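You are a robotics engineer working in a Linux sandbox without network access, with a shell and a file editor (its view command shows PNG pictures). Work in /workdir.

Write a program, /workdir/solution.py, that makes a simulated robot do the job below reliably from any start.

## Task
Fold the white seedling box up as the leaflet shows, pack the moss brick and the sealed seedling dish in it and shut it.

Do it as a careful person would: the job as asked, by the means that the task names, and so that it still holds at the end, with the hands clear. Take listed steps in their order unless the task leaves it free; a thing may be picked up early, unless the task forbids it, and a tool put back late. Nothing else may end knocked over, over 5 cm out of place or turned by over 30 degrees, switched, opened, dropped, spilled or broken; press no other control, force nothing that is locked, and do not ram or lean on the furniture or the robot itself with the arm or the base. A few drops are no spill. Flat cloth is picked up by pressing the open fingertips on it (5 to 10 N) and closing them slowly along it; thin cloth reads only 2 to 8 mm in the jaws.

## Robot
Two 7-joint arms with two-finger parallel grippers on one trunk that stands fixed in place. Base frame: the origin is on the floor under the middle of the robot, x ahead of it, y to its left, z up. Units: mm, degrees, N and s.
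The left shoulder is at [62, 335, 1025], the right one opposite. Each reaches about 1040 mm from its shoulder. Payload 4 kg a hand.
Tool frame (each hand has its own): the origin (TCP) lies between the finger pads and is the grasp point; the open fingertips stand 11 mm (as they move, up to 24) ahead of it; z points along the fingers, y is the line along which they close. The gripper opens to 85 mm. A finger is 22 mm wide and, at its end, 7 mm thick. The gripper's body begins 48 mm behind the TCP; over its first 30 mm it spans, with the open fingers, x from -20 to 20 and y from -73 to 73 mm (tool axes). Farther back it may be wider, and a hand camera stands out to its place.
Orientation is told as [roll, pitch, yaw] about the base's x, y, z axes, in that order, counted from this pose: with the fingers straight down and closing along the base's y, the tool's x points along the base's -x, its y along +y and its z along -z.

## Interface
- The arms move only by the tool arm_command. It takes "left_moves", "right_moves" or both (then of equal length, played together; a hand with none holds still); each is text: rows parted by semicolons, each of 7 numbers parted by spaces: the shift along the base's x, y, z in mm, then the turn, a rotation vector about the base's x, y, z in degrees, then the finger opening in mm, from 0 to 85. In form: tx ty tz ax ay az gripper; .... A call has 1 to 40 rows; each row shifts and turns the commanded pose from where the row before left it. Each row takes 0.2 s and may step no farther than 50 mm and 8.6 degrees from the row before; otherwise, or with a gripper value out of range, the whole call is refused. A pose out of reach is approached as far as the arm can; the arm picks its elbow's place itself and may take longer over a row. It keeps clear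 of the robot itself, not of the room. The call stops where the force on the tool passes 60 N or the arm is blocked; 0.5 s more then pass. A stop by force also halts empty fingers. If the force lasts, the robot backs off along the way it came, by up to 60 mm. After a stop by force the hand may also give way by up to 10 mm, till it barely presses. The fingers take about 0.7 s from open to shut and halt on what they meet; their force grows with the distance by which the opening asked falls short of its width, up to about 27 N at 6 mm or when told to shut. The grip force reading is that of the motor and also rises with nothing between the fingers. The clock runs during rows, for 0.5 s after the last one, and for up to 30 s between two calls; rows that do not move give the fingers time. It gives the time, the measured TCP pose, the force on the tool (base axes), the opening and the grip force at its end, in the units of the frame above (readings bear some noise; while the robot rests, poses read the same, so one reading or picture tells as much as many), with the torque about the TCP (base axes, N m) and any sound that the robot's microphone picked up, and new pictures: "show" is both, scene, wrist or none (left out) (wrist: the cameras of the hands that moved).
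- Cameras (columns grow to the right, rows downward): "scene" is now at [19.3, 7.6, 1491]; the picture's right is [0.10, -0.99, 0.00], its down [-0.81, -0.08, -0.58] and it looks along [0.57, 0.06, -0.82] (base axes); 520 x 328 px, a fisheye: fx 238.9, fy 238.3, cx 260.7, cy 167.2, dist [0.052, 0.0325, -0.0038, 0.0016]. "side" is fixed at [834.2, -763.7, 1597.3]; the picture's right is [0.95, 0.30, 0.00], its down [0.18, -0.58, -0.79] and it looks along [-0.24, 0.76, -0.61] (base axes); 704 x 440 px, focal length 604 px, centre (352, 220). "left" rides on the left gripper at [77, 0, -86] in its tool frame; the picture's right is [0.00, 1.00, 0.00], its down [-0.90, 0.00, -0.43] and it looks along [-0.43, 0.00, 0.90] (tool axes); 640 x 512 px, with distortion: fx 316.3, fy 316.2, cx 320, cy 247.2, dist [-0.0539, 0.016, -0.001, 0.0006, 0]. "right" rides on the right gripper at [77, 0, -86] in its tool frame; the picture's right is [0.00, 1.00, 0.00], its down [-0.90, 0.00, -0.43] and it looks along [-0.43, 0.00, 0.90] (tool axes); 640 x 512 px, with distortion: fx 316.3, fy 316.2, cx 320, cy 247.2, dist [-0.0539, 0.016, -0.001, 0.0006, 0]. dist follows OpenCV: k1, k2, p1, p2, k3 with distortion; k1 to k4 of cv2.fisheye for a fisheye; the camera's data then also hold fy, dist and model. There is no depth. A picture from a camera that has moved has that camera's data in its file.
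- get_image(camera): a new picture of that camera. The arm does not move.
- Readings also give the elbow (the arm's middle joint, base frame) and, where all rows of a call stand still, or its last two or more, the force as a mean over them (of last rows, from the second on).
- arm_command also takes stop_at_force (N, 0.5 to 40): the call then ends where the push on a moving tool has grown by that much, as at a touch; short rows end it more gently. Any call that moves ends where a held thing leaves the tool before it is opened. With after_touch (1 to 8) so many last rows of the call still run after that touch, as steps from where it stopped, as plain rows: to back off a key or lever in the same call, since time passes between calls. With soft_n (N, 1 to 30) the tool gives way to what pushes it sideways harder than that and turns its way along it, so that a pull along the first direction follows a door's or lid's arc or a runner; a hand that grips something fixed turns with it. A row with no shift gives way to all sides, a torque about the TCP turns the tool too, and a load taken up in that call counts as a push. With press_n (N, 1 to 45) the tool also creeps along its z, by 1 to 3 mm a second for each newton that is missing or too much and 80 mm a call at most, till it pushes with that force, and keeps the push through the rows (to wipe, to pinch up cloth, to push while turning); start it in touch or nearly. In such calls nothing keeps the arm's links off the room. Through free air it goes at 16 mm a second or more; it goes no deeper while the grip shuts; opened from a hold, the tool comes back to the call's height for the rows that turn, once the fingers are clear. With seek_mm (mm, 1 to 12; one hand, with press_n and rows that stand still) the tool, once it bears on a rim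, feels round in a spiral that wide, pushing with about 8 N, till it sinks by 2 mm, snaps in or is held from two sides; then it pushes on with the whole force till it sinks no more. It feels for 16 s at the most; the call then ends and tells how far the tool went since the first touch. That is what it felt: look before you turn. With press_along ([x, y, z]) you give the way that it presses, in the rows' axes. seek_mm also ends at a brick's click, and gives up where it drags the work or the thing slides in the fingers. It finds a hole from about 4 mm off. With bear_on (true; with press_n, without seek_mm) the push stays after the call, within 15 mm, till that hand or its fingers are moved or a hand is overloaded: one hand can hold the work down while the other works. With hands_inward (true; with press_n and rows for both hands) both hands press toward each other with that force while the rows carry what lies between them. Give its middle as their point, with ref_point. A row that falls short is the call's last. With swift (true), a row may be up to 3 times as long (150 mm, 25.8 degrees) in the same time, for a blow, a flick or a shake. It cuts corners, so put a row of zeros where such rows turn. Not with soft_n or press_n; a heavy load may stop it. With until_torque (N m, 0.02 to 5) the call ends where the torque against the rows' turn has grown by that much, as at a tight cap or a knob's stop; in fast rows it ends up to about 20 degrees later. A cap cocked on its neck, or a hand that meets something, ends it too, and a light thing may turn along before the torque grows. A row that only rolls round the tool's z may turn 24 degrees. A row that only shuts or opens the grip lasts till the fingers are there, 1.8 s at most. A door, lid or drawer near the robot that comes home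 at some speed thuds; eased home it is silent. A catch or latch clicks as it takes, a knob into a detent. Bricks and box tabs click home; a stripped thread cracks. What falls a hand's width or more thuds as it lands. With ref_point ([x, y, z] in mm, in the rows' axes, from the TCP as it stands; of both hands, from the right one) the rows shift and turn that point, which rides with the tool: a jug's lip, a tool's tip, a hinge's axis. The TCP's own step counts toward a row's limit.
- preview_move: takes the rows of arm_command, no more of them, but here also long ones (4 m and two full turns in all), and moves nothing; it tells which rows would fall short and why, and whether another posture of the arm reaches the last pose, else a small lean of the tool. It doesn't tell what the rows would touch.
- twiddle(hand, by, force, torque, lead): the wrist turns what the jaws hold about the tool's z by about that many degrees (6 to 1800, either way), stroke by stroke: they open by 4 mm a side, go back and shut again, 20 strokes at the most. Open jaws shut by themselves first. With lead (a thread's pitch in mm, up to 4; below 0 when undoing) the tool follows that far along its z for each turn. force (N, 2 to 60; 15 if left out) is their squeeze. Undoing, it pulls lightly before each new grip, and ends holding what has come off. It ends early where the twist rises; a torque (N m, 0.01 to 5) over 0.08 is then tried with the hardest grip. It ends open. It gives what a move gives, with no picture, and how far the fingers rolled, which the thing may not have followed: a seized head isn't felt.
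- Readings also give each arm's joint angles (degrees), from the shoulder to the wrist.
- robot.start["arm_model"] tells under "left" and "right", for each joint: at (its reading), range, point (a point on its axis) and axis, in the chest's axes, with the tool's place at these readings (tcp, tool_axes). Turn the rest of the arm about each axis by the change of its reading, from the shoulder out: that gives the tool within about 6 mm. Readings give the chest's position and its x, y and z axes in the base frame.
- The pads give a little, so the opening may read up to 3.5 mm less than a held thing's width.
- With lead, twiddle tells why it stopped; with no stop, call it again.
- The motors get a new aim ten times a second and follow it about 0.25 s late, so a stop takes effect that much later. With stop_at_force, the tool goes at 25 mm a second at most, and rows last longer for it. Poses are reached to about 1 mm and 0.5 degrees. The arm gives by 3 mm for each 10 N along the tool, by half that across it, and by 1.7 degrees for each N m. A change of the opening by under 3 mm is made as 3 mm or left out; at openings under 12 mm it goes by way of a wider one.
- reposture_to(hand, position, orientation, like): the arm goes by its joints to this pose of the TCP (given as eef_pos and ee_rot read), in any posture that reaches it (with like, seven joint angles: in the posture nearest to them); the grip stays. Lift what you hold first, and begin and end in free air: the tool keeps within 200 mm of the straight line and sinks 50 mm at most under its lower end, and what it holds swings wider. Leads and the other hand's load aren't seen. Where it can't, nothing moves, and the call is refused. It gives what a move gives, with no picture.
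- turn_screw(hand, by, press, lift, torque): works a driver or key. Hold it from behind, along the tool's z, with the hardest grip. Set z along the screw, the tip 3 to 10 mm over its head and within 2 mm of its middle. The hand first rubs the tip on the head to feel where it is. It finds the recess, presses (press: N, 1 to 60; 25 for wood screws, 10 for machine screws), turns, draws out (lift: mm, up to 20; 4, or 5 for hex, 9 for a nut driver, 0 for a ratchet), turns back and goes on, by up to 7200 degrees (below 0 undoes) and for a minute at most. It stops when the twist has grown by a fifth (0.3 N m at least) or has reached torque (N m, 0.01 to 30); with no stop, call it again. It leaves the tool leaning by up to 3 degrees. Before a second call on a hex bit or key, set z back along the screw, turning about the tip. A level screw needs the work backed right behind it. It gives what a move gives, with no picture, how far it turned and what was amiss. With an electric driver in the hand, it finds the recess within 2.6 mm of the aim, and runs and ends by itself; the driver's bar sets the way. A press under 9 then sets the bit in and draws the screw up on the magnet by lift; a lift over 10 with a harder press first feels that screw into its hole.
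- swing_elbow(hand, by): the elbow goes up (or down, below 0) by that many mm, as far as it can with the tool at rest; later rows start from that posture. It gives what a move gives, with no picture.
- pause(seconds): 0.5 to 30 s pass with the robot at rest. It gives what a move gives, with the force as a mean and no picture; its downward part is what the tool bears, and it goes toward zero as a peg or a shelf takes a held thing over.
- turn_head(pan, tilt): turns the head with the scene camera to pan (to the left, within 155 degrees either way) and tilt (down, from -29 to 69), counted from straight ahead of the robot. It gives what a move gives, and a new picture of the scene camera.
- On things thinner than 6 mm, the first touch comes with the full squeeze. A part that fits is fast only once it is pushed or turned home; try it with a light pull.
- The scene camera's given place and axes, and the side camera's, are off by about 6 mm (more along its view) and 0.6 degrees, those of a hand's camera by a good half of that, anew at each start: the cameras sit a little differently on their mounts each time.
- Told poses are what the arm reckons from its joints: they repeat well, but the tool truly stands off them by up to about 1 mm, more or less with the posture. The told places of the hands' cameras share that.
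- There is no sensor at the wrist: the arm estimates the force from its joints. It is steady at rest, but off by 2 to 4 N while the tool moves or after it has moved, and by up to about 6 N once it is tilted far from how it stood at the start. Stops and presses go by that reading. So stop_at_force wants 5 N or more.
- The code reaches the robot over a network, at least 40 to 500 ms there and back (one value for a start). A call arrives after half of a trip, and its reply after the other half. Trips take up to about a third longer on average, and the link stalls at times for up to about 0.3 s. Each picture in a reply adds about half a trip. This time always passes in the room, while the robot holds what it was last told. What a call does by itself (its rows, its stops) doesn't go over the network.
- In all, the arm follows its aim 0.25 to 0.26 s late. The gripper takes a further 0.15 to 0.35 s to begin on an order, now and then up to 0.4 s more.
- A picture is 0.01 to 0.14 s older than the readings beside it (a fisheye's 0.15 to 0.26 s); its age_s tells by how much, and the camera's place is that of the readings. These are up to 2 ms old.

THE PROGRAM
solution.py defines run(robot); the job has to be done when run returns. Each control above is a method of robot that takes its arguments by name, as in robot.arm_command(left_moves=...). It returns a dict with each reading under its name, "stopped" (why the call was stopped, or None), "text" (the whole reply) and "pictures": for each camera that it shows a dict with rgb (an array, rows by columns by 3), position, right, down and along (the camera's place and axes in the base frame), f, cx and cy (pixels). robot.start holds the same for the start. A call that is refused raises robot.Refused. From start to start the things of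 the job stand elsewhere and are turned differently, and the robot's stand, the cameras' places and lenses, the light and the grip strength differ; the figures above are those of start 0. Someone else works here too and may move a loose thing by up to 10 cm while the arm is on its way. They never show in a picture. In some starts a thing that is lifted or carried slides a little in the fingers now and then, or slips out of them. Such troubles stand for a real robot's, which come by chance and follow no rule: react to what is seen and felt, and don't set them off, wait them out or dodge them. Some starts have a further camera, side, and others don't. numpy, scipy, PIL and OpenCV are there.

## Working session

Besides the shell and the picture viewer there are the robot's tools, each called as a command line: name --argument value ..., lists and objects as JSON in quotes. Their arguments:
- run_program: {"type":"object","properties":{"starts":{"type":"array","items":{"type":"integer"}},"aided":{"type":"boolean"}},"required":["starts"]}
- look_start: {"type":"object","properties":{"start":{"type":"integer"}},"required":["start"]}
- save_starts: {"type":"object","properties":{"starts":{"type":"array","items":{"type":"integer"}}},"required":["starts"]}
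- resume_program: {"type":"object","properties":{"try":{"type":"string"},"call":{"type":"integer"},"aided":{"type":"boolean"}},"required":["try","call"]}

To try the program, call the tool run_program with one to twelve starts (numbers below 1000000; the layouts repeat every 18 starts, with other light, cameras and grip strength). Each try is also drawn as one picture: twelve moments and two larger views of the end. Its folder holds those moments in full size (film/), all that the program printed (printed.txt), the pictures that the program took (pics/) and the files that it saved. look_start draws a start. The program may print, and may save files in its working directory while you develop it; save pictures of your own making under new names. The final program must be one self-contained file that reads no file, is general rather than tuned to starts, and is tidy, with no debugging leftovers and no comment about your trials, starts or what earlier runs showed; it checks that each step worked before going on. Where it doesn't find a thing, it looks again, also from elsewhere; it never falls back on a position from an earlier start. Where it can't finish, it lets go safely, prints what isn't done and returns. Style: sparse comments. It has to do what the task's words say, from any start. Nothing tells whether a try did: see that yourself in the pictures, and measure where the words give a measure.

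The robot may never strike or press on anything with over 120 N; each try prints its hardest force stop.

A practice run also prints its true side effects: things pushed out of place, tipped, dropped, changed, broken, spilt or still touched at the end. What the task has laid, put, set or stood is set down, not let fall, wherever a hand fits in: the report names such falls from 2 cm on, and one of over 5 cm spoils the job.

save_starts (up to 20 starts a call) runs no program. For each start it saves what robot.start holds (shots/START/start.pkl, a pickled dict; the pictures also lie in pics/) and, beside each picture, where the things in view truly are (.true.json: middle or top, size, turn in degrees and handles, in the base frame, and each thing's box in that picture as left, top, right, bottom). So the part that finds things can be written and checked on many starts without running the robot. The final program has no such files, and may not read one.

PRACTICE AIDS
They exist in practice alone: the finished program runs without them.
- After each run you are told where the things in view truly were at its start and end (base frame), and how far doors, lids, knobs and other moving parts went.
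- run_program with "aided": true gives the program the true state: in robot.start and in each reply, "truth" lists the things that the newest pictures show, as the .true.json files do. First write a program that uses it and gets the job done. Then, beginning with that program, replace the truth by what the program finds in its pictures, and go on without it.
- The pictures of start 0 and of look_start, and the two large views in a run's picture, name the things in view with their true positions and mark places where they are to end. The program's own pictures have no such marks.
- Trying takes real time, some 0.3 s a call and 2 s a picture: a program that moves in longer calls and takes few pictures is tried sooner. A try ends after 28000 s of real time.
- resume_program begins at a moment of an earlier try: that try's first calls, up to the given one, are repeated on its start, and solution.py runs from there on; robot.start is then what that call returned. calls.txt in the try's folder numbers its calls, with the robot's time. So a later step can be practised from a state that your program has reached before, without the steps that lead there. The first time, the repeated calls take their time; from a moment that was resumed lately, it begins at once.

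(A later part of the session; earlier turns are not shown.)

```bash
cd /workdir; cat src/f_steps.py
```

```text
# ---------------------------------------------------------------- folding

TIP_CORNERS = np.array([[x, s * y, z] for x in (-11, 11) for s in (-1, 1) for y, z in ((7, 0), (13, -6))], float)


def first_corner(R, normal):
    """The corner of the shut fingertips that first meets a face with this normal."""
    return TIP_CORNERS[np.argmin(TIP_CORNERS @ R.T @ normal)]


def front_point(front, top, inner, along, off=1.5):
    """(v, z) of a point on the outside of the inner front wall."""
    v, z = -HALF_V, CARD / 2
    for angle, length in ((front, WALL), (front + top, RIDGE), (front + top + inner, along)):
        c, s = cs(angle)
        v, z = v - length * c, z + length * s
    return v - off * s, z - off * c


def lid_point(*parts):
    """(v, z) of a point on the outside of the lid or its flap, from (angle, length) of each panel."""
    v, z, total = HALF_V, CARD / 2, 0
    for angle, length in parts:
        total += angle
        c, s = cs(total)
        v, z = v + length * c, z + length * s
    return np.array([v + CARD / 2 * s, z - CARD / 2 * c])


class Folder:
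    """The folds, each written for hand `a` on the +u side of a mirrored frame."""

    def __init__(self, arms, eyes):
        self.arms, self.eyes = arms, eyes

    @property
    def box(self):
        return self.eyes.box

    def frame(self, a):
        return Frame(self.box.place, a)

    def look(self, a, *hands):
        self.eyes.look(hands or SIDE, {})
        return self.frame(a)

    def hold(self, h, pose, force):
        """Come down on the card, feeling for anything in the way, and keep it pressed to the table."""
        self.arms.move(h, pose._replace(p=np.r_[pose.p[:2], self.arms.aim[h].p[2]]))
        if self.arms.move(h, pose, stop_at_force=12) and self.arms.measured(h).p[2] > pose.p[2] + 6:
            raise Trouble('something is under the holding hand')
        self.arms.bear(h, force)

    def pinned(self, a, *hands):
        """The frame of a box that is held; it must still be where the holding hand expected it."""
        before = self.box
        w = self.look(a, *hands)
        if shifted_by(before, self.box) > 14:
            raise Trouble('the box has been moved')
        return w

    def let_go(self, h, rise=85):
        g = min(85, self.arms.aim[h].g + 8)
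        self.arms.free(h, self.arms.shifted(h, 15 * Z, g), self.arms.shifted(h, rise * Z, g))

    def crease(self, h, at, width, start, end):
        """Raise a flat panel by its edge, then bend it to `end`. at(r, z, lean): r runs out from the fold."""
        arms = self.arms
        if start < 22:
            arms.move(h, at(width + 8, 70), at(width + 5, 8), at(width + 3.5, -2))
            arc = [at(3.5 + width * cs(t)[0], width * cs(t)[1]) for t in range(8, 49, 8)]
            inward = unit(at(0, 0).p - at(10, 0).p)
            arms.move(h, *[at(width + 3.5, -2)] * 6, *arc, press_n=15, press_along=inward.tolist())
            arms.free(h, at(width + 12, 26))
        else:
            arms.move(h, at(width + 12, 70))

        def against(t):
            c, s = cs(t)
            if t <= 90:
                return at((width - 3 * c) * c + 1.5 * s, width * s - 11, max(0, t - 50) / 4)
            r = width - 11
            return at(r * c + 1.5 * s, 1.5 + r * s - 1.5 * c, np.clip(min((t - 50) / 4, (170 - t) / 2), 0, 20))

        arms.move(h, at(width + 8, 2), *map(against, range(20, end, 10)), against(end), against(end))
        back = [against(t) for t in (150, 120, 100, 85) if t < end]
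        arms.free(h, *back, at(15 if end > 160 else 40, 35, 15), at(40, 90, 10))

    def fold_side(self, a):
        w = self.frame(a)
        holder = tool(180, -22)
        self.arms.travel({w.a: w(150, 0, 100, tool(0)), w.b: w(-35, 0, 90, holder, 50, OUTER)}, 85)
        w = self.look(a)
        self.hold(w.b, w(-35, 0, 7, holder, 50, OUTER), 36)
        w = self.pinned(a, a)
        self.crease(a, lambda r, z, lean=0: w(HALF_U + r, 0, z, tool(0, lean), 0, INNER),
                    WALL, self.box.angle[a + ' side'], 141)
        self.let_go(w.b)
        self.eyes.look([a], {a + ' side': 68})

    def fold_ears(self, a):
        arms, w = self.arms, self.frame(a)
        holder, R = tool(180, -25), tool(0, 10)
        arms.travel({w.a: w(125, 0, 100, R), w.b: w(-40, 0, 90, holder, 20, OUTER)}, 85)
        w = self.look(a)
        self.hold(w.b, w(-40, 0, 7, holder, 20, OUTER), 36)
        w = self.pinned(a, a)
        for end, name in ((-1, a + ' front ear'), (1, a + ' back ear')):
            if self.box.angle[name] > 84:
                continue
            sweep = [(125, 97, 18), (90, 97, 14), (65, 90, 10), (50, 65, 9), (50, 42, 9), (58, 26, 9),
                     (67, 18, 9), (73, 16, 9), (73, 16, 9), (48, 14, 12), (44, 14, 30), (44, 14, 80)]
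            arms.free(a, w(125, end * 97, 80, R), *[w(u, end * v, z, R) for u, v, z in sweep])
        arms.move(a, w(110, 0, 100, R))
        self.let_go(w.b)
        self.eyes.look([a], {a + ' side': 57, a + ' front ear': 87, a + ' back ear': 87})

    def raise_front(self, a):
        """Pry the inner wall off the table, then lift the front wall by it."""
        arms, w = self.arms, self.frame(a)
        holder = tool(90, 0, 30)

        def at(v, z, lean=0):
            return w(0, v, z, tool(90, 0, -lean), 0, OUTER)

        arms.travel({w.a: at(-165, 100), w.b: w(0, 5, 100, holder, 44, OUTER)}, 90)
        w = self.look(a)
        self.hold(w.b, w(0, 5, 7, holder, 44, OUTER), 42)
        w = self.pinned(a)
        if self.box.angle['inner'] < 18:
            arms.move(a, at(-162, 8), at(-158, -1.5), at(-152, -1.5), at(-143, -1.5))
            was = 0
            for angles, dip in (((0, 0, 0, 4, 10, 18, 26), 5), ((32, 38, 44, 50, 52), 32)):
                arc = [w.way(0, -39 * (cs(t)[0] - cs(was)[0]), 39 * (cs(t)[1] - cs(was)[1])) for t in angles]
                arms.move(a, *[arms.shifted(a, by) for by in arc], press_n=18,
                          press_along=w.way(0, cs(dip)[0], -cs(dip)[1]).tolist())
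                was = angles[-1]
            arms.free(a, at(-156, 36), at(-180, 36))
            self.eyes.look([a], {'inner': 22})

        rest = self.box.angle['inner']
        bent = 1.4 * rest + 6

        def lift(front, top, inner, back=0):
            if front + top + inner < 70:
                v, z = front_point(front, top, inner, INNER_WALL, 0) + 9 * np.array([cs(20)[1], -cs(20)[0]])
            else:
                v, z = front_point(front, top, inner, 31)
            return at(v - back, max(z, 8.5), 20)

        for q in [(0, 1, rest, 12), (0, 1, rest), (10, 5, bent - 3), *[(t, 7, bent) for t in (22, 34, 46, 58, 70, 80)],
                  (55, 4, rest + 6), (35, 2, rest, 10)]:
            arms.move(a, lift(*q))
            self.note('lift', a)
        arms.free(a, at(-150, 110, 10))
        self.let_go(w.b, 90)
        self.eyes.look(SIDE, {'front': 32, 'inner': 20})

    def hold_ears(self, a):
        """Stand both sides up and keep them so by pressing on the back ears."""
        arms, w = self.arms, self.frame(a)

        def on_ear(side, up):
            c, s = cs(side)
            return w(46 - (HALF_U + 33 * c - 41 * s), 64, CARD / 2 + 33 * s + 41 * c + up, tool(90, 0, 12), 85)

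        def on_side(u, z):
            return w(u, 10, z, tool(0, 15), 0, INNER)

        arms.travel({w.a: on_side(125, 100), w.b: on_ear(63, 55)}, 95)
        w = self.look(a)
        start = self.box.angle[w.b + ' side']
        arms.play({w.b: [on_ear(start, up) for up in (40, 10, -3)], w.a: [on_side(120, 80), on_side(120, 25), on_side(106, 25)]})
        arms.play({w.b: [on_ear(side, -3) for side in np.linspace(start, 90, 5)[1:]],
                   w.a: [on_side(u, 25) for u in (98, 93, 88, 85)]})
        arms.bear(w.b, 32)
        arms.free(a, on_side(110, 30), on_side(120, 100))

    def roll_front(self, a):
        """Roll the front wall over the ears, squeeze it flat and press its tabs into the slots."""
        arms = self.arms
        self.hold_ears(a)
        w = self.frame(a)
        arms.travel({a: w(50, -120, 110, tool(0, 12))}, 90)
        self.eyes.look([a], {'left side': 91, 'right side': 91})
        w = self.frame(a); w.origin += w.way(*OFFSET)

        def finger(v, z, back):
            return w(27, v, z, tool(0, 8, back))

        def wipe(top, inner, along, back, deep):
            c, s = cs(90 + top + inner)
            normal, R = np.array([0, -s, -c]), tool(0, 8, back)
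            return finger(*front_point(90, top, inner, along, CARD / 2 - deep - R @ first_corner(R, normal) @ normal), back)

        def astride(inside, outside, z, back=0):
            gap = inside - outside
            return w(38, inside - gap / 2, z + gap / 2 * cs(back)[1], tool(0, 20, back), gap, OUTER)

        # The finger slides outward along the card: sliding inward bends the wrong crease.
        arms.move(a, finger(-165, 90, -10), finger(-160, 30, -18), finger(-138, 34, -18), finger(-118, 42, -15),
                  finger(-98, 50, -9), finger(-82, 56, -3))
        for q in [(5, 22, 13, 0, 1), (13, 37, 17, 2, 3), (25, 42, 21, 6, 3.5), (37, 43, 25, 10, 3), (48, 42, 29, 13, 3)]:
            arms.move(a, wipe(*q))
        arms.move(a, astride(-37, -37, 45, 12))
        arms.move(w.b, arms.shifted(w.b, 15 * Z))
        arms.bear(w.b, 18)
        for q in [(-36, -55, 44.5, 12), (-36, -68, 44, 12), (-35, -80, 44, 10), (-34, -77, 35, 3),
                  (-40, -75, 28), (-47, -73, 25), (-53, -71, 26), (-56, -69, 27)]:
            arms.move(a, astride(*q), astride(*q))
            if q[2] < 30: self.note('straddle', a)
        arms.grip(a, 0)
        self.note('squeezed', a)
        if not 6 < arms.width(a) < 12:
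            raise Trouble('the front wall is not between the fingers')
        self.let_go(w.b, 55)
        R = tool(90, -20)
        arms.free(w.b, w(-55, 40, 95, tool(90, -15, 8)), w(-55, -60, 75, R), w(-55, -60, 54, R))
        arms.move(a, arms.shifted(a, -3 * Z))
        for force in (25, 45):
            arms.bear(w.b, force)
            self.note('press', w.b)
        arms.grip(a, 26)
        self.note('open', w.b)
        arms.free(w.b, arms.shifted(w.b, 50 * Z))
        arms.free(a, arms.shifted(a, w.way(20, 0, 75)))
        self.eyes.look(SIDE, {'front': 89, 'top': 90, 'inner': 89})

    def raise_back(self, a):
        """Hold the back wall down and tip the tray up against it."""
        arms, w = self.arms, self.frame(a)
        holder, R = tool(90, 0, 36), tool(90, 0, -20)

        def on_front(angle, far=131, high=30):
            c, s = cs(angle)
            return w(0, HALF_V - far * c + high * s, CARD / 2 + far * s + high * c, R, 0, OUTER)

        arms.travel({w.a: on_front(0, 150, 100), w.b: w(0, 103, 90, holder, 40, OUTER)}, 90)
        w = self.look(a)
        self.hold(w.b, w(0, 103, 7, holder, 40, OUTER), 30)
        w = self.pinned(a)
        arms.free(a, on_front(0, 150, 70), on_front(0, 145), *[on_front(t) for t in range(0, 91, 5)], on_front(90),
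                  *[on_front(t, 134) for t in (80, 70, 60, 50, 42)], on_front(40, 175))
        self.box.tipped = True
        self.let_go(w.b, 110)
        self.eyes.look(SIDE, {'back': 37})

    def fold_wing(self, a):
        w = self.frame(a)
        holder = tool(180, -25)
        self.arms.travel({w.a: w(140, 180, 100, tool(0)), w.b: w(-35, 180, 90, holder, 30, OUTER)}, 85)
        w = self.look(a)
        self.hold(w.b, w(-35, 180, 7, holder, 30, OUTER), 36)
        w = self.pinned(a, a)
        self.crease(a, lambda r, z, lean=0: w(LID_U + r, 180, z, tool(0, lean), 0, INNER),
                    WING, self.box.angle[a + ' wing'], 185)
        self.let_go(w.b)
        self.eyes.look([a], {a + ' wing': 91})

    def fold_flap(self, a):
        """Only a light crease: the flap's spring is what keeps the lid shut."""
        w = self.frame(a)
        holder = tool(0, 30)
        self.arms.travel({w.b: w(-30, 270, 100, tool(90)), w.a: w(32, 155, 90, holder, 20, OUTER)}, 85)
        w = self.look(a)
        self.hold(w.a, w(32, 155, 7, holder, 20, OUTER), 36)
        w = self.pinned(a, w.b)
        self.crease(w.b, lambda r, z, lean=0: w(-18, FLAP_FOLD + r, z, tool(90, 0, lean), 0, INNER),
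                    FLAP, self.box.angle['flap'], 100)
        self.arms.travel({w.b: w(-110, 220, 110, tool(135))})
        self.let_go(w.a)
        self.eyes.look(SIDE, {'flap': 47})

    def set_tray_down(self, h):
        arms, w = self.arms, self.frame(h)
        R = tool(90)
        arms.travel({h: w(0, 60, 160, R)}, 150)
        arms.move(h, w(0, 28, 60, R))
        arms.move(h, w(0, 28, 5, R), step=6)
        self.box.tipped = False
        arms.free(h, w(0, 0, 140, R))
        self.look(h, h)

    def raise_lid(self, a):
        """Hand `a` holds the tray by a side while `b` brings the lid forward, till it holds it by its edge."""
        arms, w = self.arms, self.frame(a)
        R = tool(90, 0, 6)

        def on_side(out, g):
            return w(HALF_U, -35 - out * cs(25)[1], 26 + out * cs(25)[0], tool(270, 0, -25), g)

        def on_edge(back, lid, dv, dz):
            return w(-45, *lid_point((back, WALL), (lid, LID + 1.3)) + (dv, dz), R, 0, INNER)

        def behind(back, lid, along=110):
            return on_edge(back, lid, 0, -14) if back + lid < 89 else w(-45, *lid_point((back, WALL), (lid, along)), R, 0, INNER)

        arms.travel({a: on_side(90, 30), w.b: w(-60, 215, 200, R)}, 190)
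        w = self.look(a)
        arms.move(a, on_side(40, 30))
        if arms.move(a, on_side(0, 30), stop_at_force=8):
            raise Trouble('a finger has come down on something')
        arms.grip(a, 0)
        if arms.width(a) < 0.8:
            raise Trouble('the side wall is not between the fingers')
        arms.move(a, arms.shifted(a, -4 * Z))
        back, lid = self.box.angle['back'], min(self.box.angle['lid'], 30)
        self.eyes.box = self.box.but(angle={'back': 45, 'lid': 30})
        arms.move(w.b, on_edge(back, lid, 22, 40), on_edge(back, lid, 22, -14), *[behind(t, lid) for t in np.linspace(back, 87, 8)],
                  *[behind(90, t) for t in np.arange(lid, 37, 6)], behind(90, 37, 117), behind(90, 38, 125), *[on_edge(90, 38, -9, -0.5)] * 2)
        self.note('seated %.1f' % arms.width(a), w.b)
        arms.grip(a, 20)
        arms.free(a, on_side(40, 20), w(150, -100, 110, tool(270, 0, -25)))
        arms.move(w.b, on_edge(90, 44, -9, -0.5), on_edge(90, 50, -9, -0.5))
        self.note('50', w.b)

    def shut_lid(self, a):
        """One finger guides the flap in behind the front wall, the other presses the lid; hand `b` backs the box."""
        arms, w = self.arms, self.frame(a)

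        def astride(v, z, lean=15):
            return w(44, v, z, tool(0, 6, -lean), 45, (0, 22.5, 0))

        def on_flap(lid, flap):
            return astride(*lid_point((90, WALL), (lid, LID), (flap, 22)))

        def backstop(v, z):
            return w(0, v, z, tool(90, 0, 12), 80, INNER)

        if self.box.angle['back'] + self.box.angle['lid'] < 140:
            self.raise_lid(a)
            w = self.frame(a)
            arms.travel({a: w(130, -60, 160, tool(0, 6, -15), 45)})
            arms.move(a, astride(-48, 145), on_flap(51, 55))
            self.note('taken', a)
            arms.move(w.b, arms.shifted(w.b, w.way(0, 5, 20)), w(-45, 60, 140, tool(90, 0, 12), 80))
        else:
            arms.travel({a: astride(-60, 145), w.b: backstop(110, 140)}, 140)
            w = self.look(a)
        arms.move(w.b, backstop(90, 80), backstop(78, 32), backstop(67.5, 32))
        self.note('backstop', w.b)
        give, inward = 0, w.way(0, 1, 0)
        for q in [(56, 72), (62, 86), (66, 99), (69, 107), (69, 107), (72, 105), (75, 103)]:
            pose = on_flap(*q)
            arms.move(a, pose._replace(p=pose.p + give * inward))
            give = min(12, give + (pose.p - arms.measured(a).p + arms.measured(w.b).p - backstop(67.5, 32).p) @ inward)
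            self.note('tuck %.1f' % give, a)
        arms.move(a, astride(give - 55, 49), astride(give / 2 - 57, 48, 8), astride(-58, 46, 0), astride(-59, 43, 0), stop_at_force=25)
        self.note('down', a)
        if arms.tip(a)[2] > TABLE + 49:
            raise Trouble('the flap is not inside the front wall')
        arms.play({a: [astride(-60, 60, 0), astride(-75, 150, 0)], w.b: [backstop(90, 40), backstop(100, 150)]})
        self.eyes.look(SIDE, {'back': 88, 'lid': 92, 'flap': 87})

    def slide(self, goal):
        """Press on the card with a fingertip of each hand and draw it over the table. It lags behind them."""
        arms, start, grasp = self.arms, self.box.place, Grasp(self.box)
        count = int(max(np.hypot(*(goal - start)[:2]) / 6, abs(goal[2] - start[2]) / 3)) + 2
        lines = grasp.stroke(start, goal, np.linspace(0, 1, count))[1]

        def at(h, line, z):
            return Frame(line, h)(grasp.apart, 0, z, grasp.R, 0, first_corner(grasp.R, Z))

        arms.travel({h: at(h, lines[0], 90) for h in SIDE}, 85 if grasp.flat else self.box.height() + 15)
        self.pinned('right')
        level = {}
        for h in SIDE:
            arms.move(h, at(h, lines[0], 20))
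            touched = arms.move(h, at(h, lines[0], -8), stop_at_force=6)
            level[h] = arms.measured(h).p[2] - at(h, lines[0], 0).p[2]
            if not touched or level[h] > 9:
                raise Trouble('the card is not lying on the table')
        arms.play({h: [at(h, line, level[h] - 3) for line in (lines[0], *lines, lines[-1])] for h in SIDE})
        arms.play({h: [at(h, lines[-1], 20), at(h, lines[-1], 140)] for h in SIDE})
        for h in SIDE:
            arms.settle(h)
        self.eyes.box = self.box.but(grasp.stroke(start, goal, np.array([0.72]))[0][0])
        self.eyes.look(SIDE, {}, 40)

    def drag(self, goal):
        """Take the locked tray by a side wall and draw it over the table."""
        arms = self.arms

        def on_side(h, place, z, g):
            return Frame(place, h)(HALF_U, -15, z, tool(90), g)

        h = min(SIDE, key=lambda h: sum(arms.linkage[h].strain(*on_side(h, place, 60, 0)[:2]) for place in (self.box.place, goal)))
        arms.park(self.frame(h).b)
        arms.travel({h: on_side(h, self.box.place, 110, 24)}, self.box.height() + 15)
        self.pinned(h, h)
        arms.move(h, on_side(h, self.box.place, 55, 24))
        if arms.move(h, on_side(h, self.box.place, 27, 24), stop_at_force=8):
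            raise Trouble('a finger has come down on something')
        arms.grip(h, 0)
        arms.move(h, *[on_side(h, place, 27, 0) for place in np.linspace(self.box.place, goal, 9)], step=20)
        arms.grip(h, 24)
        arms.free(h, on_side(h, goal, 110, 24))
        self.eyes.box = self.box.but(goal)
        self.look(h, h)
```

```bash
cd /workdir; cat src/f_zpack.py src/x_dev.py; cat dev/sv.py; cat dev/mock.py; cat tmp/fr.py
```

```text
# ---------------------------------------------------------------- packing

THINGS_HEIGHT = 110
LOW, OVER_WALL = 24, 52  # heights at which an item is carried
DETOURS = [], [(170, 0)], [(220, 60)], [(220, 220), (200, 20)], [(90, 330), (220, 250), (200, 20)], [(150, -130)], [(60, -160)]


class Packer:
    def __init__(self, arms, eyes):
        self.arms, self.eyes = arms, eyes

    @staticmethod
    def grasp(item, xy, azimuth, lean, rise=0):
        """The pose with the ends of the pads on the item, whose foot is `rise` over the table."""
        R = spin(azimuth) @ tool(0, lean)
        pads = np.array([xy[0], xy[1], TABLE + rise + 11 + abs(lean) / 12])
        return Pose(pads - (finger_reach(item.width) - 6) * R[:, 2], R, item.width + 22)

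    def slot(self, item):
        return laid_out(self.eyes.box.place[None], [(item.slot, 2)])[0, 0]

    def fits(self, item, spot):
        """Whether the item lies where the lid's wings and flap pass it."""
        rim = np.array([cs(t) for t in range(0, 360, 45)]) * item.width / 2
        if item is BRICK:
            rim = mirrored([(item.length / 2, s * item.width / 2) for s in (-1, 1)])
        box = self.eyes.box
        local = (laid_out(spot[None], rim)[0] - box.place[:2]) @ spin(box.place[2])[:2, :2]
        return np.all(np.abs(local - [0, 2]) < [77, 50])

    def awkward(self, item, h, pose):
        """The arm's strain, and how near the hand comes to the other things, the other item and the card."""
        spheres = hand_spheres(pose)
        xy, radius = spheres[:, :2], spheres[:, 3]
        low = spheres[:, 2] - radius - TABLE
        others = {other: spot for other, spot in self.eyes.spots.items() if other is not item}
        to_things = np.maximum(self.eyes.bench.clearance(xy) - radius, low - THINGS_HEIGHT)
        to_item = np.maximum(item_gap(xy, others) - radius, low - ITEM_HEIGHT)
        to_card = np.linalg.norm(spheres[:, None, :3] - self.eyes.box.points(), axis=2).min(1) - radius
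        return (self.arms.linkage[h].strain(pose.p, pose.R) + excess(-to_things.min(), -6, 20)
                + excess(-min(to_item.min(), to_card.min()), -5, 8))

    def choose(self, item):
        """The hand, its azimuths at the item and in the tray, and its lean."""
        spot, yaw, options = self.eyes.spots[item], self.eyes.box.place[2], []

        def cost(h, xy, azimuth, lean):
            return max(self.awkward(item, h, self.grasp(item, xy, azimuth, lean, rise)) for rise in (0, 45, 90))

        for h in SIDE:
            for lean in (0, 10, -10, 20, -20, 30, -30):
                placing, there = min((cost(h, self.slot(item), azimuth, lean), azimuth) for azimuth in (yaw, yaw + 180))
                for here in spot[2] + np.arange(0, 360, 180 if item is BRICK else 20):
                    total = placing + cost(h, spot, here, lean) + (lean / 30) ** 2 + abs(wrap(there - here)) / 900
                    options.append((total, h, here, there, lean))
        return min(options)[1:]

    def route(self, item, h, here, there, lean):
        """A low way to the slot, round the lid and the other things."""
        box, start, goal = self.eyes.box, self.eyes.spots[item][:2], self.slot(item)
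        rolls = [self.arms.linkage[h].posture(*self.grasp(item, xy, azimuth, lean)[:2])[3]
                 for xy, azimuth in ((start, here), (goal, there))]
        turn = SIDE[h] * (rolls[1] - rolls[0])
        turn += wrap(there - here - turn)
        shares, options = np.linspace(0, 1, 25), []
        for via, s in [(via, s) for via in DETOURS for s in (-1, 1)]:
            corners = np.vstack([start, *[laid_out(box.place[None], [(s * u, v)])[0] for u, v in via], goal])
            lengths = np.r_[0, np.linalg.norm(np.diff(corners, axis=0), axis=1).cumsum()]
            way = np.transpose([np.interp(shares * lengths[-1], lengths, axis) for axis in corners.T])
            rises = np.clip(OVER_WALL + 55 - box.outside_tray(way), LOW, OVER_WALL)
            for turned_by in np.array([shares, np.minimum(3 * shares, 1), np.maximum(2 * shares - 1, 0)]):
                path = [self.grasp(item, xy, here + turn * share, lean, rise) for xy, share, rise in zip(way, turned_by, rises)]
                cost = np.array([self.awkward(item, h, pose) for pose in path])
                cost += excess(-self.eyes.bench.clearance(way), -45, 20) + excess(-self.eyes.bench.inset(way), 0, 40)
                options.append((cost.max() + (cost.mean() + 0.2) * lengths[-1] / 100, path))
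        return min(options, key=lambda option: option[0])[1]

    def take(self, item, h, pose):
        arms, above = self.arms, pose._replace(p=pose.p + 90 * Z)
        arms.free(h, above, pose._replace(p=pose.p + 25 * Z))
        if not arms.move(h, pose, stop_at_force=10):
            arms.grip(h, item.width - 7)
            self.note('grip', h)
            if abs(arms.width(h) - item.width + 1) < 4:
                return
            arms.grip(h, pose.g)
        arms.free(h, above)
        self.eyes.find(item, h)
        raise Trouble('the %s was not between the fingers' % item.name)

    def carry(self, h, path, **options):
        g = self.arms.aim[h].g
        return self.arms.move(h, *[pose._replace(g=g) for pose in path], step=25, carrying=True, **options)

    def set_down(self, item, h, pose):
        self.carry(h, [pose._replace(p=pose.p - 2 * Z)], stop_at_force=6)
        self.note('down', h)
        self.arms.grip(h, item.width + 12)
        self.arms.free(h, self.arms.shifted(h, 100 * Z))

    def pack(self, item):
        arms, eyes = self.arms, self.eyes
        h, here, there, lean = self.choose(item)
        print('  ', h, here, there, lean)
        arms.park(Frame((0, 0, 0), h).b)
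        arms.travel({h: self.grasp(item, eyes.spots[item], here, lean, 90)}, 170)
        arms.mind_elbow(h)
        spot = eyes.find(item, h)
        if item is BRICK:
            here += wrap(spot[2] - here, 180)
        origin = self.grasp(item, spot, here, lean, CARD * (eyes.box.outside_tray(spot[:2]) < 0))
        path = self.route(item, h, here, there, lean)
        self.take(item, h, origin)
        try:
            self.carry(h, path)
            eyes.look([h], {})
        except Trouble:
            if arms.width(h) > item.width - 5:
                nearest = np.argmin([np.linalg.norm(pose.p - arms.aim[h].p) for pose in path])
                self.carry(h, path[nearest::-1])
                self.set_down(item, h, origin)
            else:
                eyes.spots[item][:2] = arms.tip(h)[:2]
            raise
        there += wrap(eyes.box.place[2] - there, 180)
        self.carry(h, [self.grasp(item, self.slot(item), there, lean, OVER_WALL)] * 2)
        self.note('over', h)
        eyes.spots[item] = np.r_[self.slot(item), there]
        self.set_down(item, h, self.grasp(item, self.slot(item), there, lean))
        if self.fits(item, eyes.find(item, h)):
            eyes.packed.add(item)

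# ---- dev only
import pickle
np.set_printoptions(precision=1, suppress=True, linewidth=200)
TN = {'back wall': 'back', 'front wall': 'front', 'inner wall': 'inner', 'wall top': 'top', 'lid flap': 'flap', 'left lid wing': 'left wing', 'right lid wing': 'right wing'}
def sh(k): return ''.join(x[0] for x in k.split()) if ' ' in k else k[:3].upper()
class Tap:
    """Wraps the robot: keeps truth and logs."""
    def __init__(s, robot):
        s._r, s.start, s.Refused = robot, robot.start, robot.Refused
        s.T, s.was, s.log, s.n, s.fresh = {}, {}, [], 0, set()
        s.take(robot.start); s.aided = 'truth' in robot.start
    def take(s, r):
        for t in r.get('truth') or []:
            k = t['name'].replace('white seedling box', '').strip(); k = TN.get(k, k)
            s.T[k] = t; s.fresh.add(k)
    def __getattr__(s, name):
        f = getattr(s._r, name)
        def call(**kw):
            r = f(**kw); s.n += 1
            s.take(r)
            if r.get('stopped') and 'as much as' not in r['stopped']: print('  STOP', s.n, r['stopped'][:90])
            for l in r['text'].split('\n'):
                if 'short by' in l or any(x in l.lower() for x in ('sound', 'click', 'thud', 'heard')): print('  !!', s.n, l[:170])
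            return r
        return call
    def state(s):
        T = s.T
        ang = {k: t['now'] for k, t in T.items() if 'now' in t}
        b = T['']; yaw = b['yaw']; tipped = b['tilt'] > 12
        if tipped:
            k, d = ('lid', 107.5) if 'lid' in s.fresh else ('back', 66.5)
            c = np.array(T[k]['pivot'], float) - spin(yaw) @ [0, d, 0]
        else: c = b['centre']
        return np.array([c[0], c[1], yaw], float), tipped, ang
    def changes(s):
        pl, tp, ang = s.state()
        out = ' '.join('%s %.0f' % (sh(k), a) for k, a in sorted(ang.items()) if abs(a - s.was.get(k, 0)) > 1.9)
        s.was.update({k: a for k, a in ang.items() if abs(a - s.was.get(k, 0)) > 1.9})
        if np.abs(pl - s.was.get('pl', 0)).max() > 1.1: out = '@%.0f,%.0f,%.0f ' % tuple(pl) + out; s.was['pl'] = pl
        return out
    def wide(s):
        s.fresh = set()
        s.get_image(camera='side' if 'side' in s.start['pictures'] else 'scene')
ITEMN = {BRICK: 'moss brick', DISH: 'sealed seedling dish'}
def enc(v): return dict(name=v.name, spheres=v.spheres, picture={**v.picture, 'rgb': cv2.imencode('.png', v.picture['rgb'])[1]})
def pack_box(b): return (b.place.copy(), dict(b.angle), b.tipped)
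def dump(**rec):
    with open('looks2.pkl', 'ab') as f: pickle.dump(rec, f)
TRUST = [False]
class DevEyes(Eyes):
    """The real eyes, checked against the truth if there is one."""
    def view(s, name):
        if s.robot.n != getattr(s, 'last', -1): s.robot.fresh = set()
        v = super().view(name); s.last = s.robot.n
        return v
    def truth(s, need=()):
        tap = s.robot
        if not tap.aided: return None
        if not tap.fresh >= {''} | set(need): tap.wide()
        pl, tp, ang = tap.state()
        return Box(pl, {k: ang.get(k, s.box.angle[k]) for k in HINGES}, tp)
    def fit(s, views, box, ranges, reach=14):
        err = None
        try: super().fit(views, box, ranges, reach)
        except Trouble as e: err = e
        T = s.truth(ranges)
        dump(kind='fit', clock=s.arms.reply['clock'], n=s.robot.n, views=[enc(v) for v in views], mounts=s.mounts, prior=pack_box(box), ranges=ranges, reach=reach, got=pack_box(s.box), true=T and pack_box(T), fresh=set(s.robot.fresh), err=err and str(err))
        if T:
            d = shifted_by(T, s.box); bad = {sh(k): (round(s.box.angle[k]), round(T.angle[k])) for k in HINGES if abs(s.box.angle[k] - T.angle[k]) > 7 and k in s.robot.fresh}
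            c = s.robot.changes() if VERBOSE[0] or ranges or reach > 14 else ''
            if err or d > 4 or bad or c: print('  ', s.robot.n, c, *(['| ERR', err] if err else []), *(['| off', s.box.place - T.place] if d > 4 else []), *(['|', bad] if bad else []))
            if not TRUST[0]:
                if shifted_by(T, box) > 25 + 2 * (reach - 14) and err and len(ranges) < 10: raise err
                if err or d > 4 or bad: s.box = T
                return
        elif VERBOSE[0]: print('  ', s.robot.n, s.box.place, {sh(k): round(s.box.angle[k]) for k in ranges})
        if err: raise err
    def save(s):
        with open('state.pkl', 'wb') as f: pickle.dump(dict(mounts=s.mounts, bench=s.bench.__dict__, spots={i.name: v for i, v in s.spots.items()}), f)
    def survey(s):
        super().survey()
        T = s.truth(ITEMN.values()); s.save()
        if T: print('survey', s.box.place, s.box.place - T.place, *[s.spots[i][:2] - s.robot.T[k]['centre'][:2] for i, k in ITEMN.items()])
    def search(s, views, item, reach, cell):
        spot, contrast = super().search(views, item, reach, cell)
        t = s.robot.T.get(ITEMN[item])
        dump(kind='item', n=s.robot.n, views=[enc(v) for v in views], mounts=s.mounts, item=item.name, prior={i.name: v.copy() for i, v in s.spots.items()}, reach=reach, cell=cell, box=pack_box(s.box), true=t, got=spot)
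        print('  ', s.robot.n, item.name, spot, '%.2f' % contrast, *(['off', spot[:2] - t['centre'][:2], '%.0f' % wrap(spot[2] - t['yaw'], 180), 'z %.0f' % (t['centre'][2] - TABLE)] if t else []))
        return spot, contrast
VERBOSE = [0]; WATCH = ['front', 'top', 'inner', 'left front ear', 'right front ear']
def note(self, what, h, edge=MIDDLE):
    if not VERBOSE[0]: return
    w = Frame(self.eyes.box.place); tap = self.arms.robot
    if VERBOSE[0] > 1: tap.wide()
    if VERBOSE[0] > 2:
        for c in SIDE: tap.get_image(camera=c)
        what += ' (' + ' '.join(sh(k) for k in WATCH if k not in tap.fresh) + ')'
    print('  ', tap.n, what, h[0], w.local(self.arms.tip(h, edge)), w.axes.T @ self.arms.force(h), 'g', self.arms.width(h), tap.changes() if VERBOSE[0] > 1 else '')
Folder.note = Packer.note = note
Job.note = lambda s, step: print(s.arms.robot.n, step.action.__name__, step.argument[0] if isinstance(step.argument, str) else '')
def dev(robot, state=None, park=False):
    tap = Tap(robot); J = Job(tap)
    J.eyes.__class__ = DevEyes
    for h in SIDE:
        if J.arms.aim[h].g < 2: J.arms.aim[h] = J.arms.aim[h]._replace(g=0)
    if state:
        import base64, zlib
        S = pickle.loads(zlib.decompress(base64.b85decode(state)))
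        E = J.eyes; E.mounts = S['mounts']; E.bench = Bench.__new__(Bench); E.bench.__dict__.update(S['bench']); E.bench.room = np.float32(E.bench.room)
        past = [b for c, b in S['boxes'] if c <= robot.start['clock'] + 0.01]
        E.box = Box(*past[-1])
        if park: J.withdraw()
        tap.wide(); E.box = E.truth()
        E.spots = {i: np.array([*tap.T[k]['centre'][:2], tap.T[k]['yaw']]) if k in tap.T else S['spots'][i.name] for i, k in ITEMN.items()}
        E.packed = {i for i in E.spots if J.packer.fits(i, E.spots[i])}
        E.save()
    return J
OFFSET = [0, 0, 0]
def away(J): J.arms.robot.turn_head(pan=150, tilt=-20)
import pickle,cv2,numpy as np,glob,re
def survey(n):
    f=sorted(glob.glob(f'/workdir/runs/*_start{n}/survey.pkl'))[-1]
    P=pickle.load(open(f,'rb'))
    for p in P: p['rgb']=cv2.imdecode(p['rgb'],1)
    return P
def recs(f):
    with open(f,'rb') as f:
        while True:
            try: yield pickle.load(f)
            except EOFError: return
def sheet(ims,cols,w,name):
    ims=[cv2.resize(i,(w,int(w*ims[-1].shape[0]/ims[-1].shape[1])),interpolation=cv2.INTER_AREA) for i in ims]
    ims=[np.dstack([i]*3) if i.ndim==2 else i for i in ims]
    while len(ims)%cols: ims.append(ims[0]*0)
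    cv2.imwrite('/workdir/tmp/'+name,np.vstack([np.hstack(ims[i:i+cols]) for i in range(0,len(ims),cols)])[:,:,::-1])
def lib():
    import types
    src=''.join(open(f).read() for f in sorted(glob.glob('/workdir/src/[a-g]_*.py')))
    open('/workdir/tmp/lib_all.py','w').write(src)
    import sys; sys.path.insert(0,'/workdir/tmp'); import lib_all; return lib_all
TRUE={0:(496,175,-43),1:(604,85,77),2:(450,-210,-100),3:(434,136,-75),4:(535,-4,-8),5:(435,-34,-76),6:(493,127,106),7:(413,76,-58),8:(419,98,-78),9:(417,98,-89),10:(423,139,-52),11:(498,238,-63),12:(451,204,-21),13:(478,129,-78),14:(516,142,-24),15:(420,136,-107),16:(383,-232,-115),17:(589,48,-42)}
SURV=[19,20,22,24,7,29,12,33,16]
def arms_of(M,n):
    class R: pass
    r=R(); r.start=pickle.load(open(f'/workdir/shots/{n%18}/start.pkl','rb')); return M.Arms(r)
def survey_views(M,n):
    A=arms_of(M,n); V=[]
    for p in survey(n):
        S=[]
        for h in M.SIDE:
            sh,e,w=np.c_[A.linkage[h].forward(p['joints'][h])[2][1::2],[60,60,55]]
            S+=[M.hand_spheres(M.Pose(*p['hands'][h])),np.linspace(sh,e,7),np.linspace(e,w,6)]
        V.append(M.View(p['name'],p,np.vstack(S)))
    return V
def draw(M,view,box,s=1,reach=1.5):
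    im=cv2.resize(view.picture['rgb'],None,fx=s,fy=s,interpolation=cv2.INTER_CUBIC)
    e=M.edges_in(view,box)
    if len(e.pixels):
        q,f=view.edge_near(e.pixels,e.outward,max(1.5,reach*view.scale(M.middle(box))))
        for p,ok in zip(e.pixels,f): cv2.circle(im,tuple(np.round(((p+.5)*s-.5)*16).astype(int)),22,(0,200,0) if ok else (255,0,0),-1,cv2.LINE_AA,4)
    return im
np.set_printoptions(precision=2,suppress=True,linewidth=200)
def calibrated(M,n):
    V=survey_views(M,n); f=f'/workdir/tmp/cal{n}.pkl'
    import os
    if not os.path.exists(f):
        mounts={k:np.zeros(6) for k in ('left','right','scene')}
        b=M.refine(V[:1]+V[3:],M.Box(TRUE[n%18]),mounts,(14,8,4,2)); pickle.dump((mounts,b.place),open(f,'wb'))
    mounts,pl=pickle.load(open(f,'rb'))
    for v in V: v.remount(mounts[v.name])
    return V,M.Box(pl)
def up(im): return np.ascontiguousarray(im[::-1,::-1])
def job_from(M,run,n,k=-1):
    class R:
        class Refused(Exception): pass
    r=R(); r.start=pickle.load(open(f'/workdir/shots/{n%18}/start.pkl','rb')); J=M.Job(r); E=J.eyes
    S=pickle.load(open(f'/workdir/runs/{run}/state.pkl','rb')); E.mounts=S['mounts']; E.bench=M.Bench.__new__(M.Bench); E.bench.__dict__.update(S['bench'])
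    E.spots={i:S['spots'][i.name] for i in (M.BRICK,M.DISH)}
    return J
import sys, pickle, json, glob, importlib.util, numpy as np, time
sys.path.insert(0,'/workdir/dev'); import sv
from scipy.spatial.transform import Rotation as Rot
spec=importlib.util.spec_from_file_location('sol','/workdir/solution.py'); M=importlib.util.module_from_spec(spec); spec.loader.exec_module(M)
class Robot:
    class Refused(Exception): pass
    def __init__(s,n):
        s.start=pickle.load(open(f'/workdir/shots/{n%18}/start.pkl','rb'))
        s.r=dict(s.start); s.A=M.Arms(s); s.rows=0
    def upd(s,h,p,R,g):
        s.r[h+'_eef_pos']=list(p); s.r[h+'_ee_rot']=list(Rot.from_matrix(R@M.RPY_ZERO).as_euler('xyz',degrees=True))
        s.r[h+'_grip_width']=max(g,9.2) if g<1 and p[2]<800 else g+6 if g in (41,47) else g
        _,_,st,roll=s.A.linkage[h].posture(p,R)
        s.r[h+'_joint angles']=list(s.r[h+'_joint angles'][:6])+[roll]
        if st>720 or abs(roll)>170: print('  mock:',h,'stretch %.0f roll %.0f'%(st,roll),p.round())
    def arm_command(s,**kw):
        s.r['stopped']=None
        for h in ('left','right'):
            if h+'_moves' in kw:
                rows=np.array([[float(x) for x in r.split()] for r in kw[h+'_moves'].split(';')])
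                assert len(rows)<=40 and np.linalg.norm(rows[:,:3],axis=1).max()<=50 and np.linalg.norm(rows[:,3:6],axis=1).max()<=8.6 and 0<=rows[:,6].min() and rows[:,6].max()<=85
                p=np.array(s.r[h+'_eef_pos']); R=Rot.from_euler('xyz',s.r[h+'_ee_rot'],degrees=True).as_matrix()@M.RPY_ZERO
                for r in rows: p=p+r[:3]; R=Rot.from_rotvec(r[3:6],degrees=True).as_matrix()@R
                if kw.get('stop_at_force')==6 and rows[-1,6]==0: s.r['stopped']='as much as was asked'; p[2]+=10
                s.upd(h,p,R,rows[-1,6])
        json.dumps(kw); s.r['clock']+=0.2*len(rows)+0.5
        return dict(s.r)
    def __getattr__(s,k): return lambda **kw: (json.dumps(kw),dict(s.r))[1]
import os; os.chdir('/tmp')
for n in map(int,sys.argv[1:]):
    def survey(E):
        V,E.box=sv.calibrated(M,n); T=V[-1].picture['things']
        E.spots={i:np.r_[T[k]['centre'][:2],T[k]['yaw']] for i,k in ((M.BRICK,'moss brick'),(M.DISH,'sealed seedling dish'))}
        E.bench=M.Bench(V,E.box,E.spots); E.arms.park(*M.SIDE)
    def look(E,hands,expected,reach=0): E.box=E.box.but(angle=expected)
    M.Eyes.survey=survey; M.Eyes.look=look; M.Eyes.relocate=lambda E:None; M.Eyes.find=lambda E,i,h:E.spots[i]
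    t0=time.time(); print('==',n); M.run(Robot(n)); print('%.0fs cpu'%(time.time()-t0))
def run(robot):
    J = dev(robot); A = J.arms; E = J.eyes
    def state():
        A.travel({h: A.shifted(h, 100 * Z + [0, -SIDE[h] * 80, 0]) for h in SIDE}); A.robot.wide(); return E.truth().place.copy()
    def places(p0, turn, d, n):
        return Grasp(E.box).stroke(p0, np.r_[laid_out(np.r_[laid_out(p0[None], [(0, 54)])[0, 0] + d, p0[2] + turn][None], [(0, -54)])[0, 0], p0[2] + turn], np.linspace(0, 1, n))[0]
    def nooks(p0, spec, turn, d):
        P = places(p0, turn, d, 10)
        def at(h, p, z, out=0):
            u, v, az, du, dv = spec[h]
            return Frame(p)(u + out * du, v + out * dv, z, tool(az))
        A.travel({h: at(h, P[0], 40, 14) for h in SIDE}, 60)
        A.play({h: [at(h, P[0], 8, 14), at(h, P[0], -1.5, 14), at(h, P[0], -1.5), *[at(h, p, -1.5) for p in P]] for h in SIDE}, step=15)
        F = [A.force(h) for h in SIDE]
        A.play({h: [at(h, P[-1], -1.5, 6), at(h, P[-1], 30, 6)] for h in SIDE})
        p1 = state(); print('nooks', P[-1], p1 - P[-1], *F); return p1
    def friction(p0, turn, deep, apart):
        R = tool(35, 19); c = laid_out(p0[None], [(0, 20)])[0, 0]
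        def at(h, k, z): return Frame((*c, -90 + turn * (k - .5)), h)(apart, 0, z, R, 0, first_corner(R, Z))
        A.travel({h: at(h, 0, 40) for h in SIDE}, 60)
        A.play({h: [at(h, 0, 10), at(h, 0, 2.8 - deep), *[at(h, k, 2.8 - deep) for k in np.linspace(0, 1, 12)]] for h in SIDE})
        F = [A.force(h) for h in SIDE]
        A.play({h: [at(h, 1, 30)] for h in SIDE})
        p1 = state(); print('friction', turn, deep, p1 - p0, *F); return p1
    A.robot.wide(); p = E.truth().place.copy()
    p = nooks(p, {'left': (114.5, 119.5, 0, 1, .3), 'right': (-114.5, 119.5, 180, -1, .3)}, -30, [-20, 0])
    p = friction(p, -30, 7, 95)
    p = friction(p, 30, 7, 95)
    p = nooks(p, {'left': (114.5, 119.5, 0, 1, .3), 'right': (-96.5, -124.5, 180, -.7, -.7)}, -40, [-20, 0])
    away(J)
```

View /workdir/start0/pics/000_side.png

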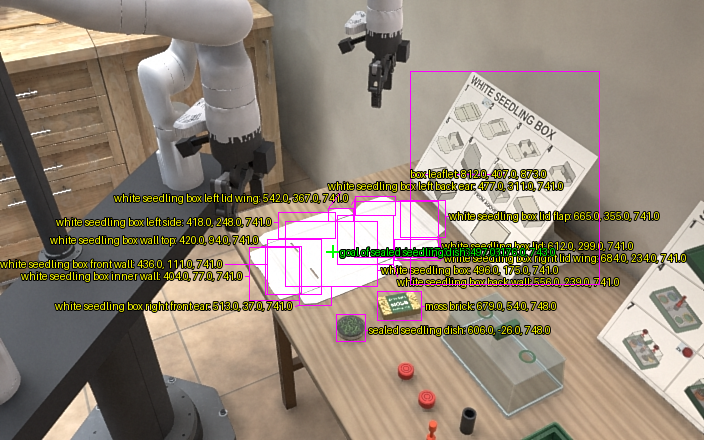

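```bash
cd /workdir; cat tmp/bench_t.py; ls tmp | head -80; ls runs/094_start19; cat runs/094_start19/printed.txt; cat runs/092_start19/printed.txt
```

```text
import sys; sys.path.insert(0,'dev'); import sv, numpy as np, cv2
M=sv.lib(); ims=[]
for n in sv.SURV:
    V,box=sv.calibrated(M,n); T=V[-1].picture['things']
    if n==24: print([v.name for v in V])
    spots={i:np.r_[T[k]['centre'][:2],T[k]['yaw']] for i,k in ((M.BRICK,'moss brick'),(M.DISH,'sealed seedling dish'))}
    W=V[:1]+V[3:]
    B=M.Bench(W,box,spots)
    shown=np.float32([v.shows(M.MAP) for v in W]); logs=np.array([np.log(M.sample(M.blur(v.rgb,1),v.pixels(M.MAP))+10) for v in W])
    ag=B.agreement(logs.mean(3),shown)[0]; print(n,M.heading(B.normals))
    im=np.uint8(0.5*np.dstack([ag.clip(0,1)*255]*3)+0.5*M.sample(V[0].rgb,V[0].pixels(M.MAP)))
    im[B.room==0,0]=255
    im[(M.item_gap(M.MAP[...,:2],spots)<0)]=(0,200,0); im[np.abs(B.inset(M.MAP[...,:2]))<3]=(0,0,255)
    ims.append(sv.up(im))
sv.sheet(ims,3,520,'a.png')
a.png
bench_t.py
cal.py
cal12.pkl
cal16.pkl
cal19.pkl
cal20.pkl
cal22.pkl
cal24.pkl
cal29.pkl
cal33.pkl
cal7.pkl
fr.py
it.py
l0.png
l1.png
l2.png
lay.py
lib_all.py
o.py
pl.py
su.py
top.py
top2.py
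tr.py
calls.txt
film
film.png
pics
printed.txt
solution.py
nooks [570.9  60.3  47. ] [13.1  6.7  4. ] [ 1.1 -3.3  3.9] [-3.3  0.2  5.2]
friction -30 7 [  4.  -6. -15.] [ 3.4 -0.1  6. ] [-4.3 -0.1 12.3]
friction 30 7 [ 1.  4. 15.] [-4.8 -0.4  7.7] [6.5 0.7 7.8]
nooks [537.3  46.   11. ] [7.7 1.  2. ] [ 2.7 -2.4  6.6] [-0.5  3.1  5.8]
survey [603.6  84.6  77. ] [-0.4 -0.4  0. ] [-3. -4.] [-7. -1.]
   29 @605,85,77  | ERR the box is not as expected | off [-12.8 -28.8 -38.9]
Setback: the box is not as expected
   57  | ERR the box is not as expected | off [-12.1 -28.9 -39.3]
Setback: the box is not as expected
   85  | ERR the box is not as expected | off [-12.8 -21.6 -38.6]
Setback: the box is not as expected
   114  | ERR the box is not as expected | off [-12.4 -21.5 -38.8]
Setback: the box is not as expected
Not done: fold up the right side, fold up the left side, fold in the right ears, fold in the left ears, raise the front wall, lock the front wall, raise the back wall, fold in the right wing, fold in the left wing, fold in the flap, pack the moss brick, pack the seedling dish, shut the lid
```

```bash
cd /workdir; python3 tmp/bench_t.py; cat tmp/pl.py
```

```text
19 [  45.97  134.47 -135.53  -44.03]
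20 [  1.26  89.76 179.76 -88.74]
22 [  46.56  135.06 -134.44  -43.44]
['scene', 'left', 'right', 'right', 'right', 'right', 'left', 'left', 'left']
24 [   1.85   90.35 -179.65  -88.15]
7 [  46.2  135.2 -134.3  -43.8]
29 [  44.48  134.98 -135.52  -45.52]
12 [  41.57  135.07 -134.93  -48.43]
33 [  1.36  89.86 179.36 -88.64]
16 [   4.29   90.29 -179.71  -85.71]
import sys,time; sys.path.insert(0,'/workdir/dev')
from sv import *
import types,os
M=lib(); ims=[]
TR={'left side':89,'right side':89,'front':89,'top':90,'inner':89,'left front ear':89,'right front ear':89,'left back ear':88,'right back ear':88}
for n in SURV:
    V,b=calibrated(M,n); T=V[-1].picture['things']
    if len(sys.argv)>1:
        t0=time.time(); fb,m=M.search_map(V[0],M.Box((480,0,0))); print(n,fb.place-b.place,m,time.time()-t0); continue
    spots={i:np.r_[T[k]['centre'][:2],T[k]['yaw']] for i,k in ((M.BRICK,'moss brick'),(M.DISH,'sealed seedling dish'))}
    E=types.SimpleNamespace(box=b,bench=M.Bench(V,b,spots),loose=spots); P=M.Planner(arms_of(M,n),E)
    im=cv2.resize(np.clip(M.sample(V[0].rgb,V[0].pixels(M.MAP))*.8,0,255).astype(np.uint8),None,fx=2,fy=2,interpolation=cv2.INTER_CUBIC)
    out=f'{n} '; t0=time.time()
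    for st,ang,col in ((M.TRAY,{},(255,0,0)),(M.LID_FOLDS,TR,(0,200,0)),(M.CLOSING,{'back':37,'flap':47,'left wing':91,'right wing':91},(0,0,255))):
        E.box=E.box.but(angle=ang); G=M.Grasp(st is M.TRAY)
        c0=P.cost(st,E.box.place[None])[0]
        way=P.plan(st,G,0.3); tr=0
        if way: tr=P.strokes(G,E.box.place,way[-1])[1]; E.box=E.box.but(np.r_[way[-1][:2],M.wrap(way[-1][2])])
        pl=E.box.place[None]
        out+='| %.1f>%.1f (%d, %.1f) %s '%(min(c0,99),P.cost(st,pl)[0],len(way),tr,pl[0].round())+' '.join('%.1f%s'%((max if s in M.BOTH_WAYS else min)(P.effort(M.REACH[s],a,pl)[0] for a in M.SIDE),'' if s in M.BOTH_WAYS else P.role(s)[0]) for s in st.steps)
        cs_,_=cv2.findContours(cv2.resize(M.footprint(E.box).astype(np.uint8),None,fx=2,fy=2,interpolation=0),cv2.RETR_LIST,cv2.CHAIN_APPROX_NONE); cv2.drawContours(im,cs_,-1,col,1)
    print(out,'%.1fs'%(time.time()-t0))
    ims.append(up(im)[100:,120:-80])
if ims: sheet(ims,3,440,'a.png')
```

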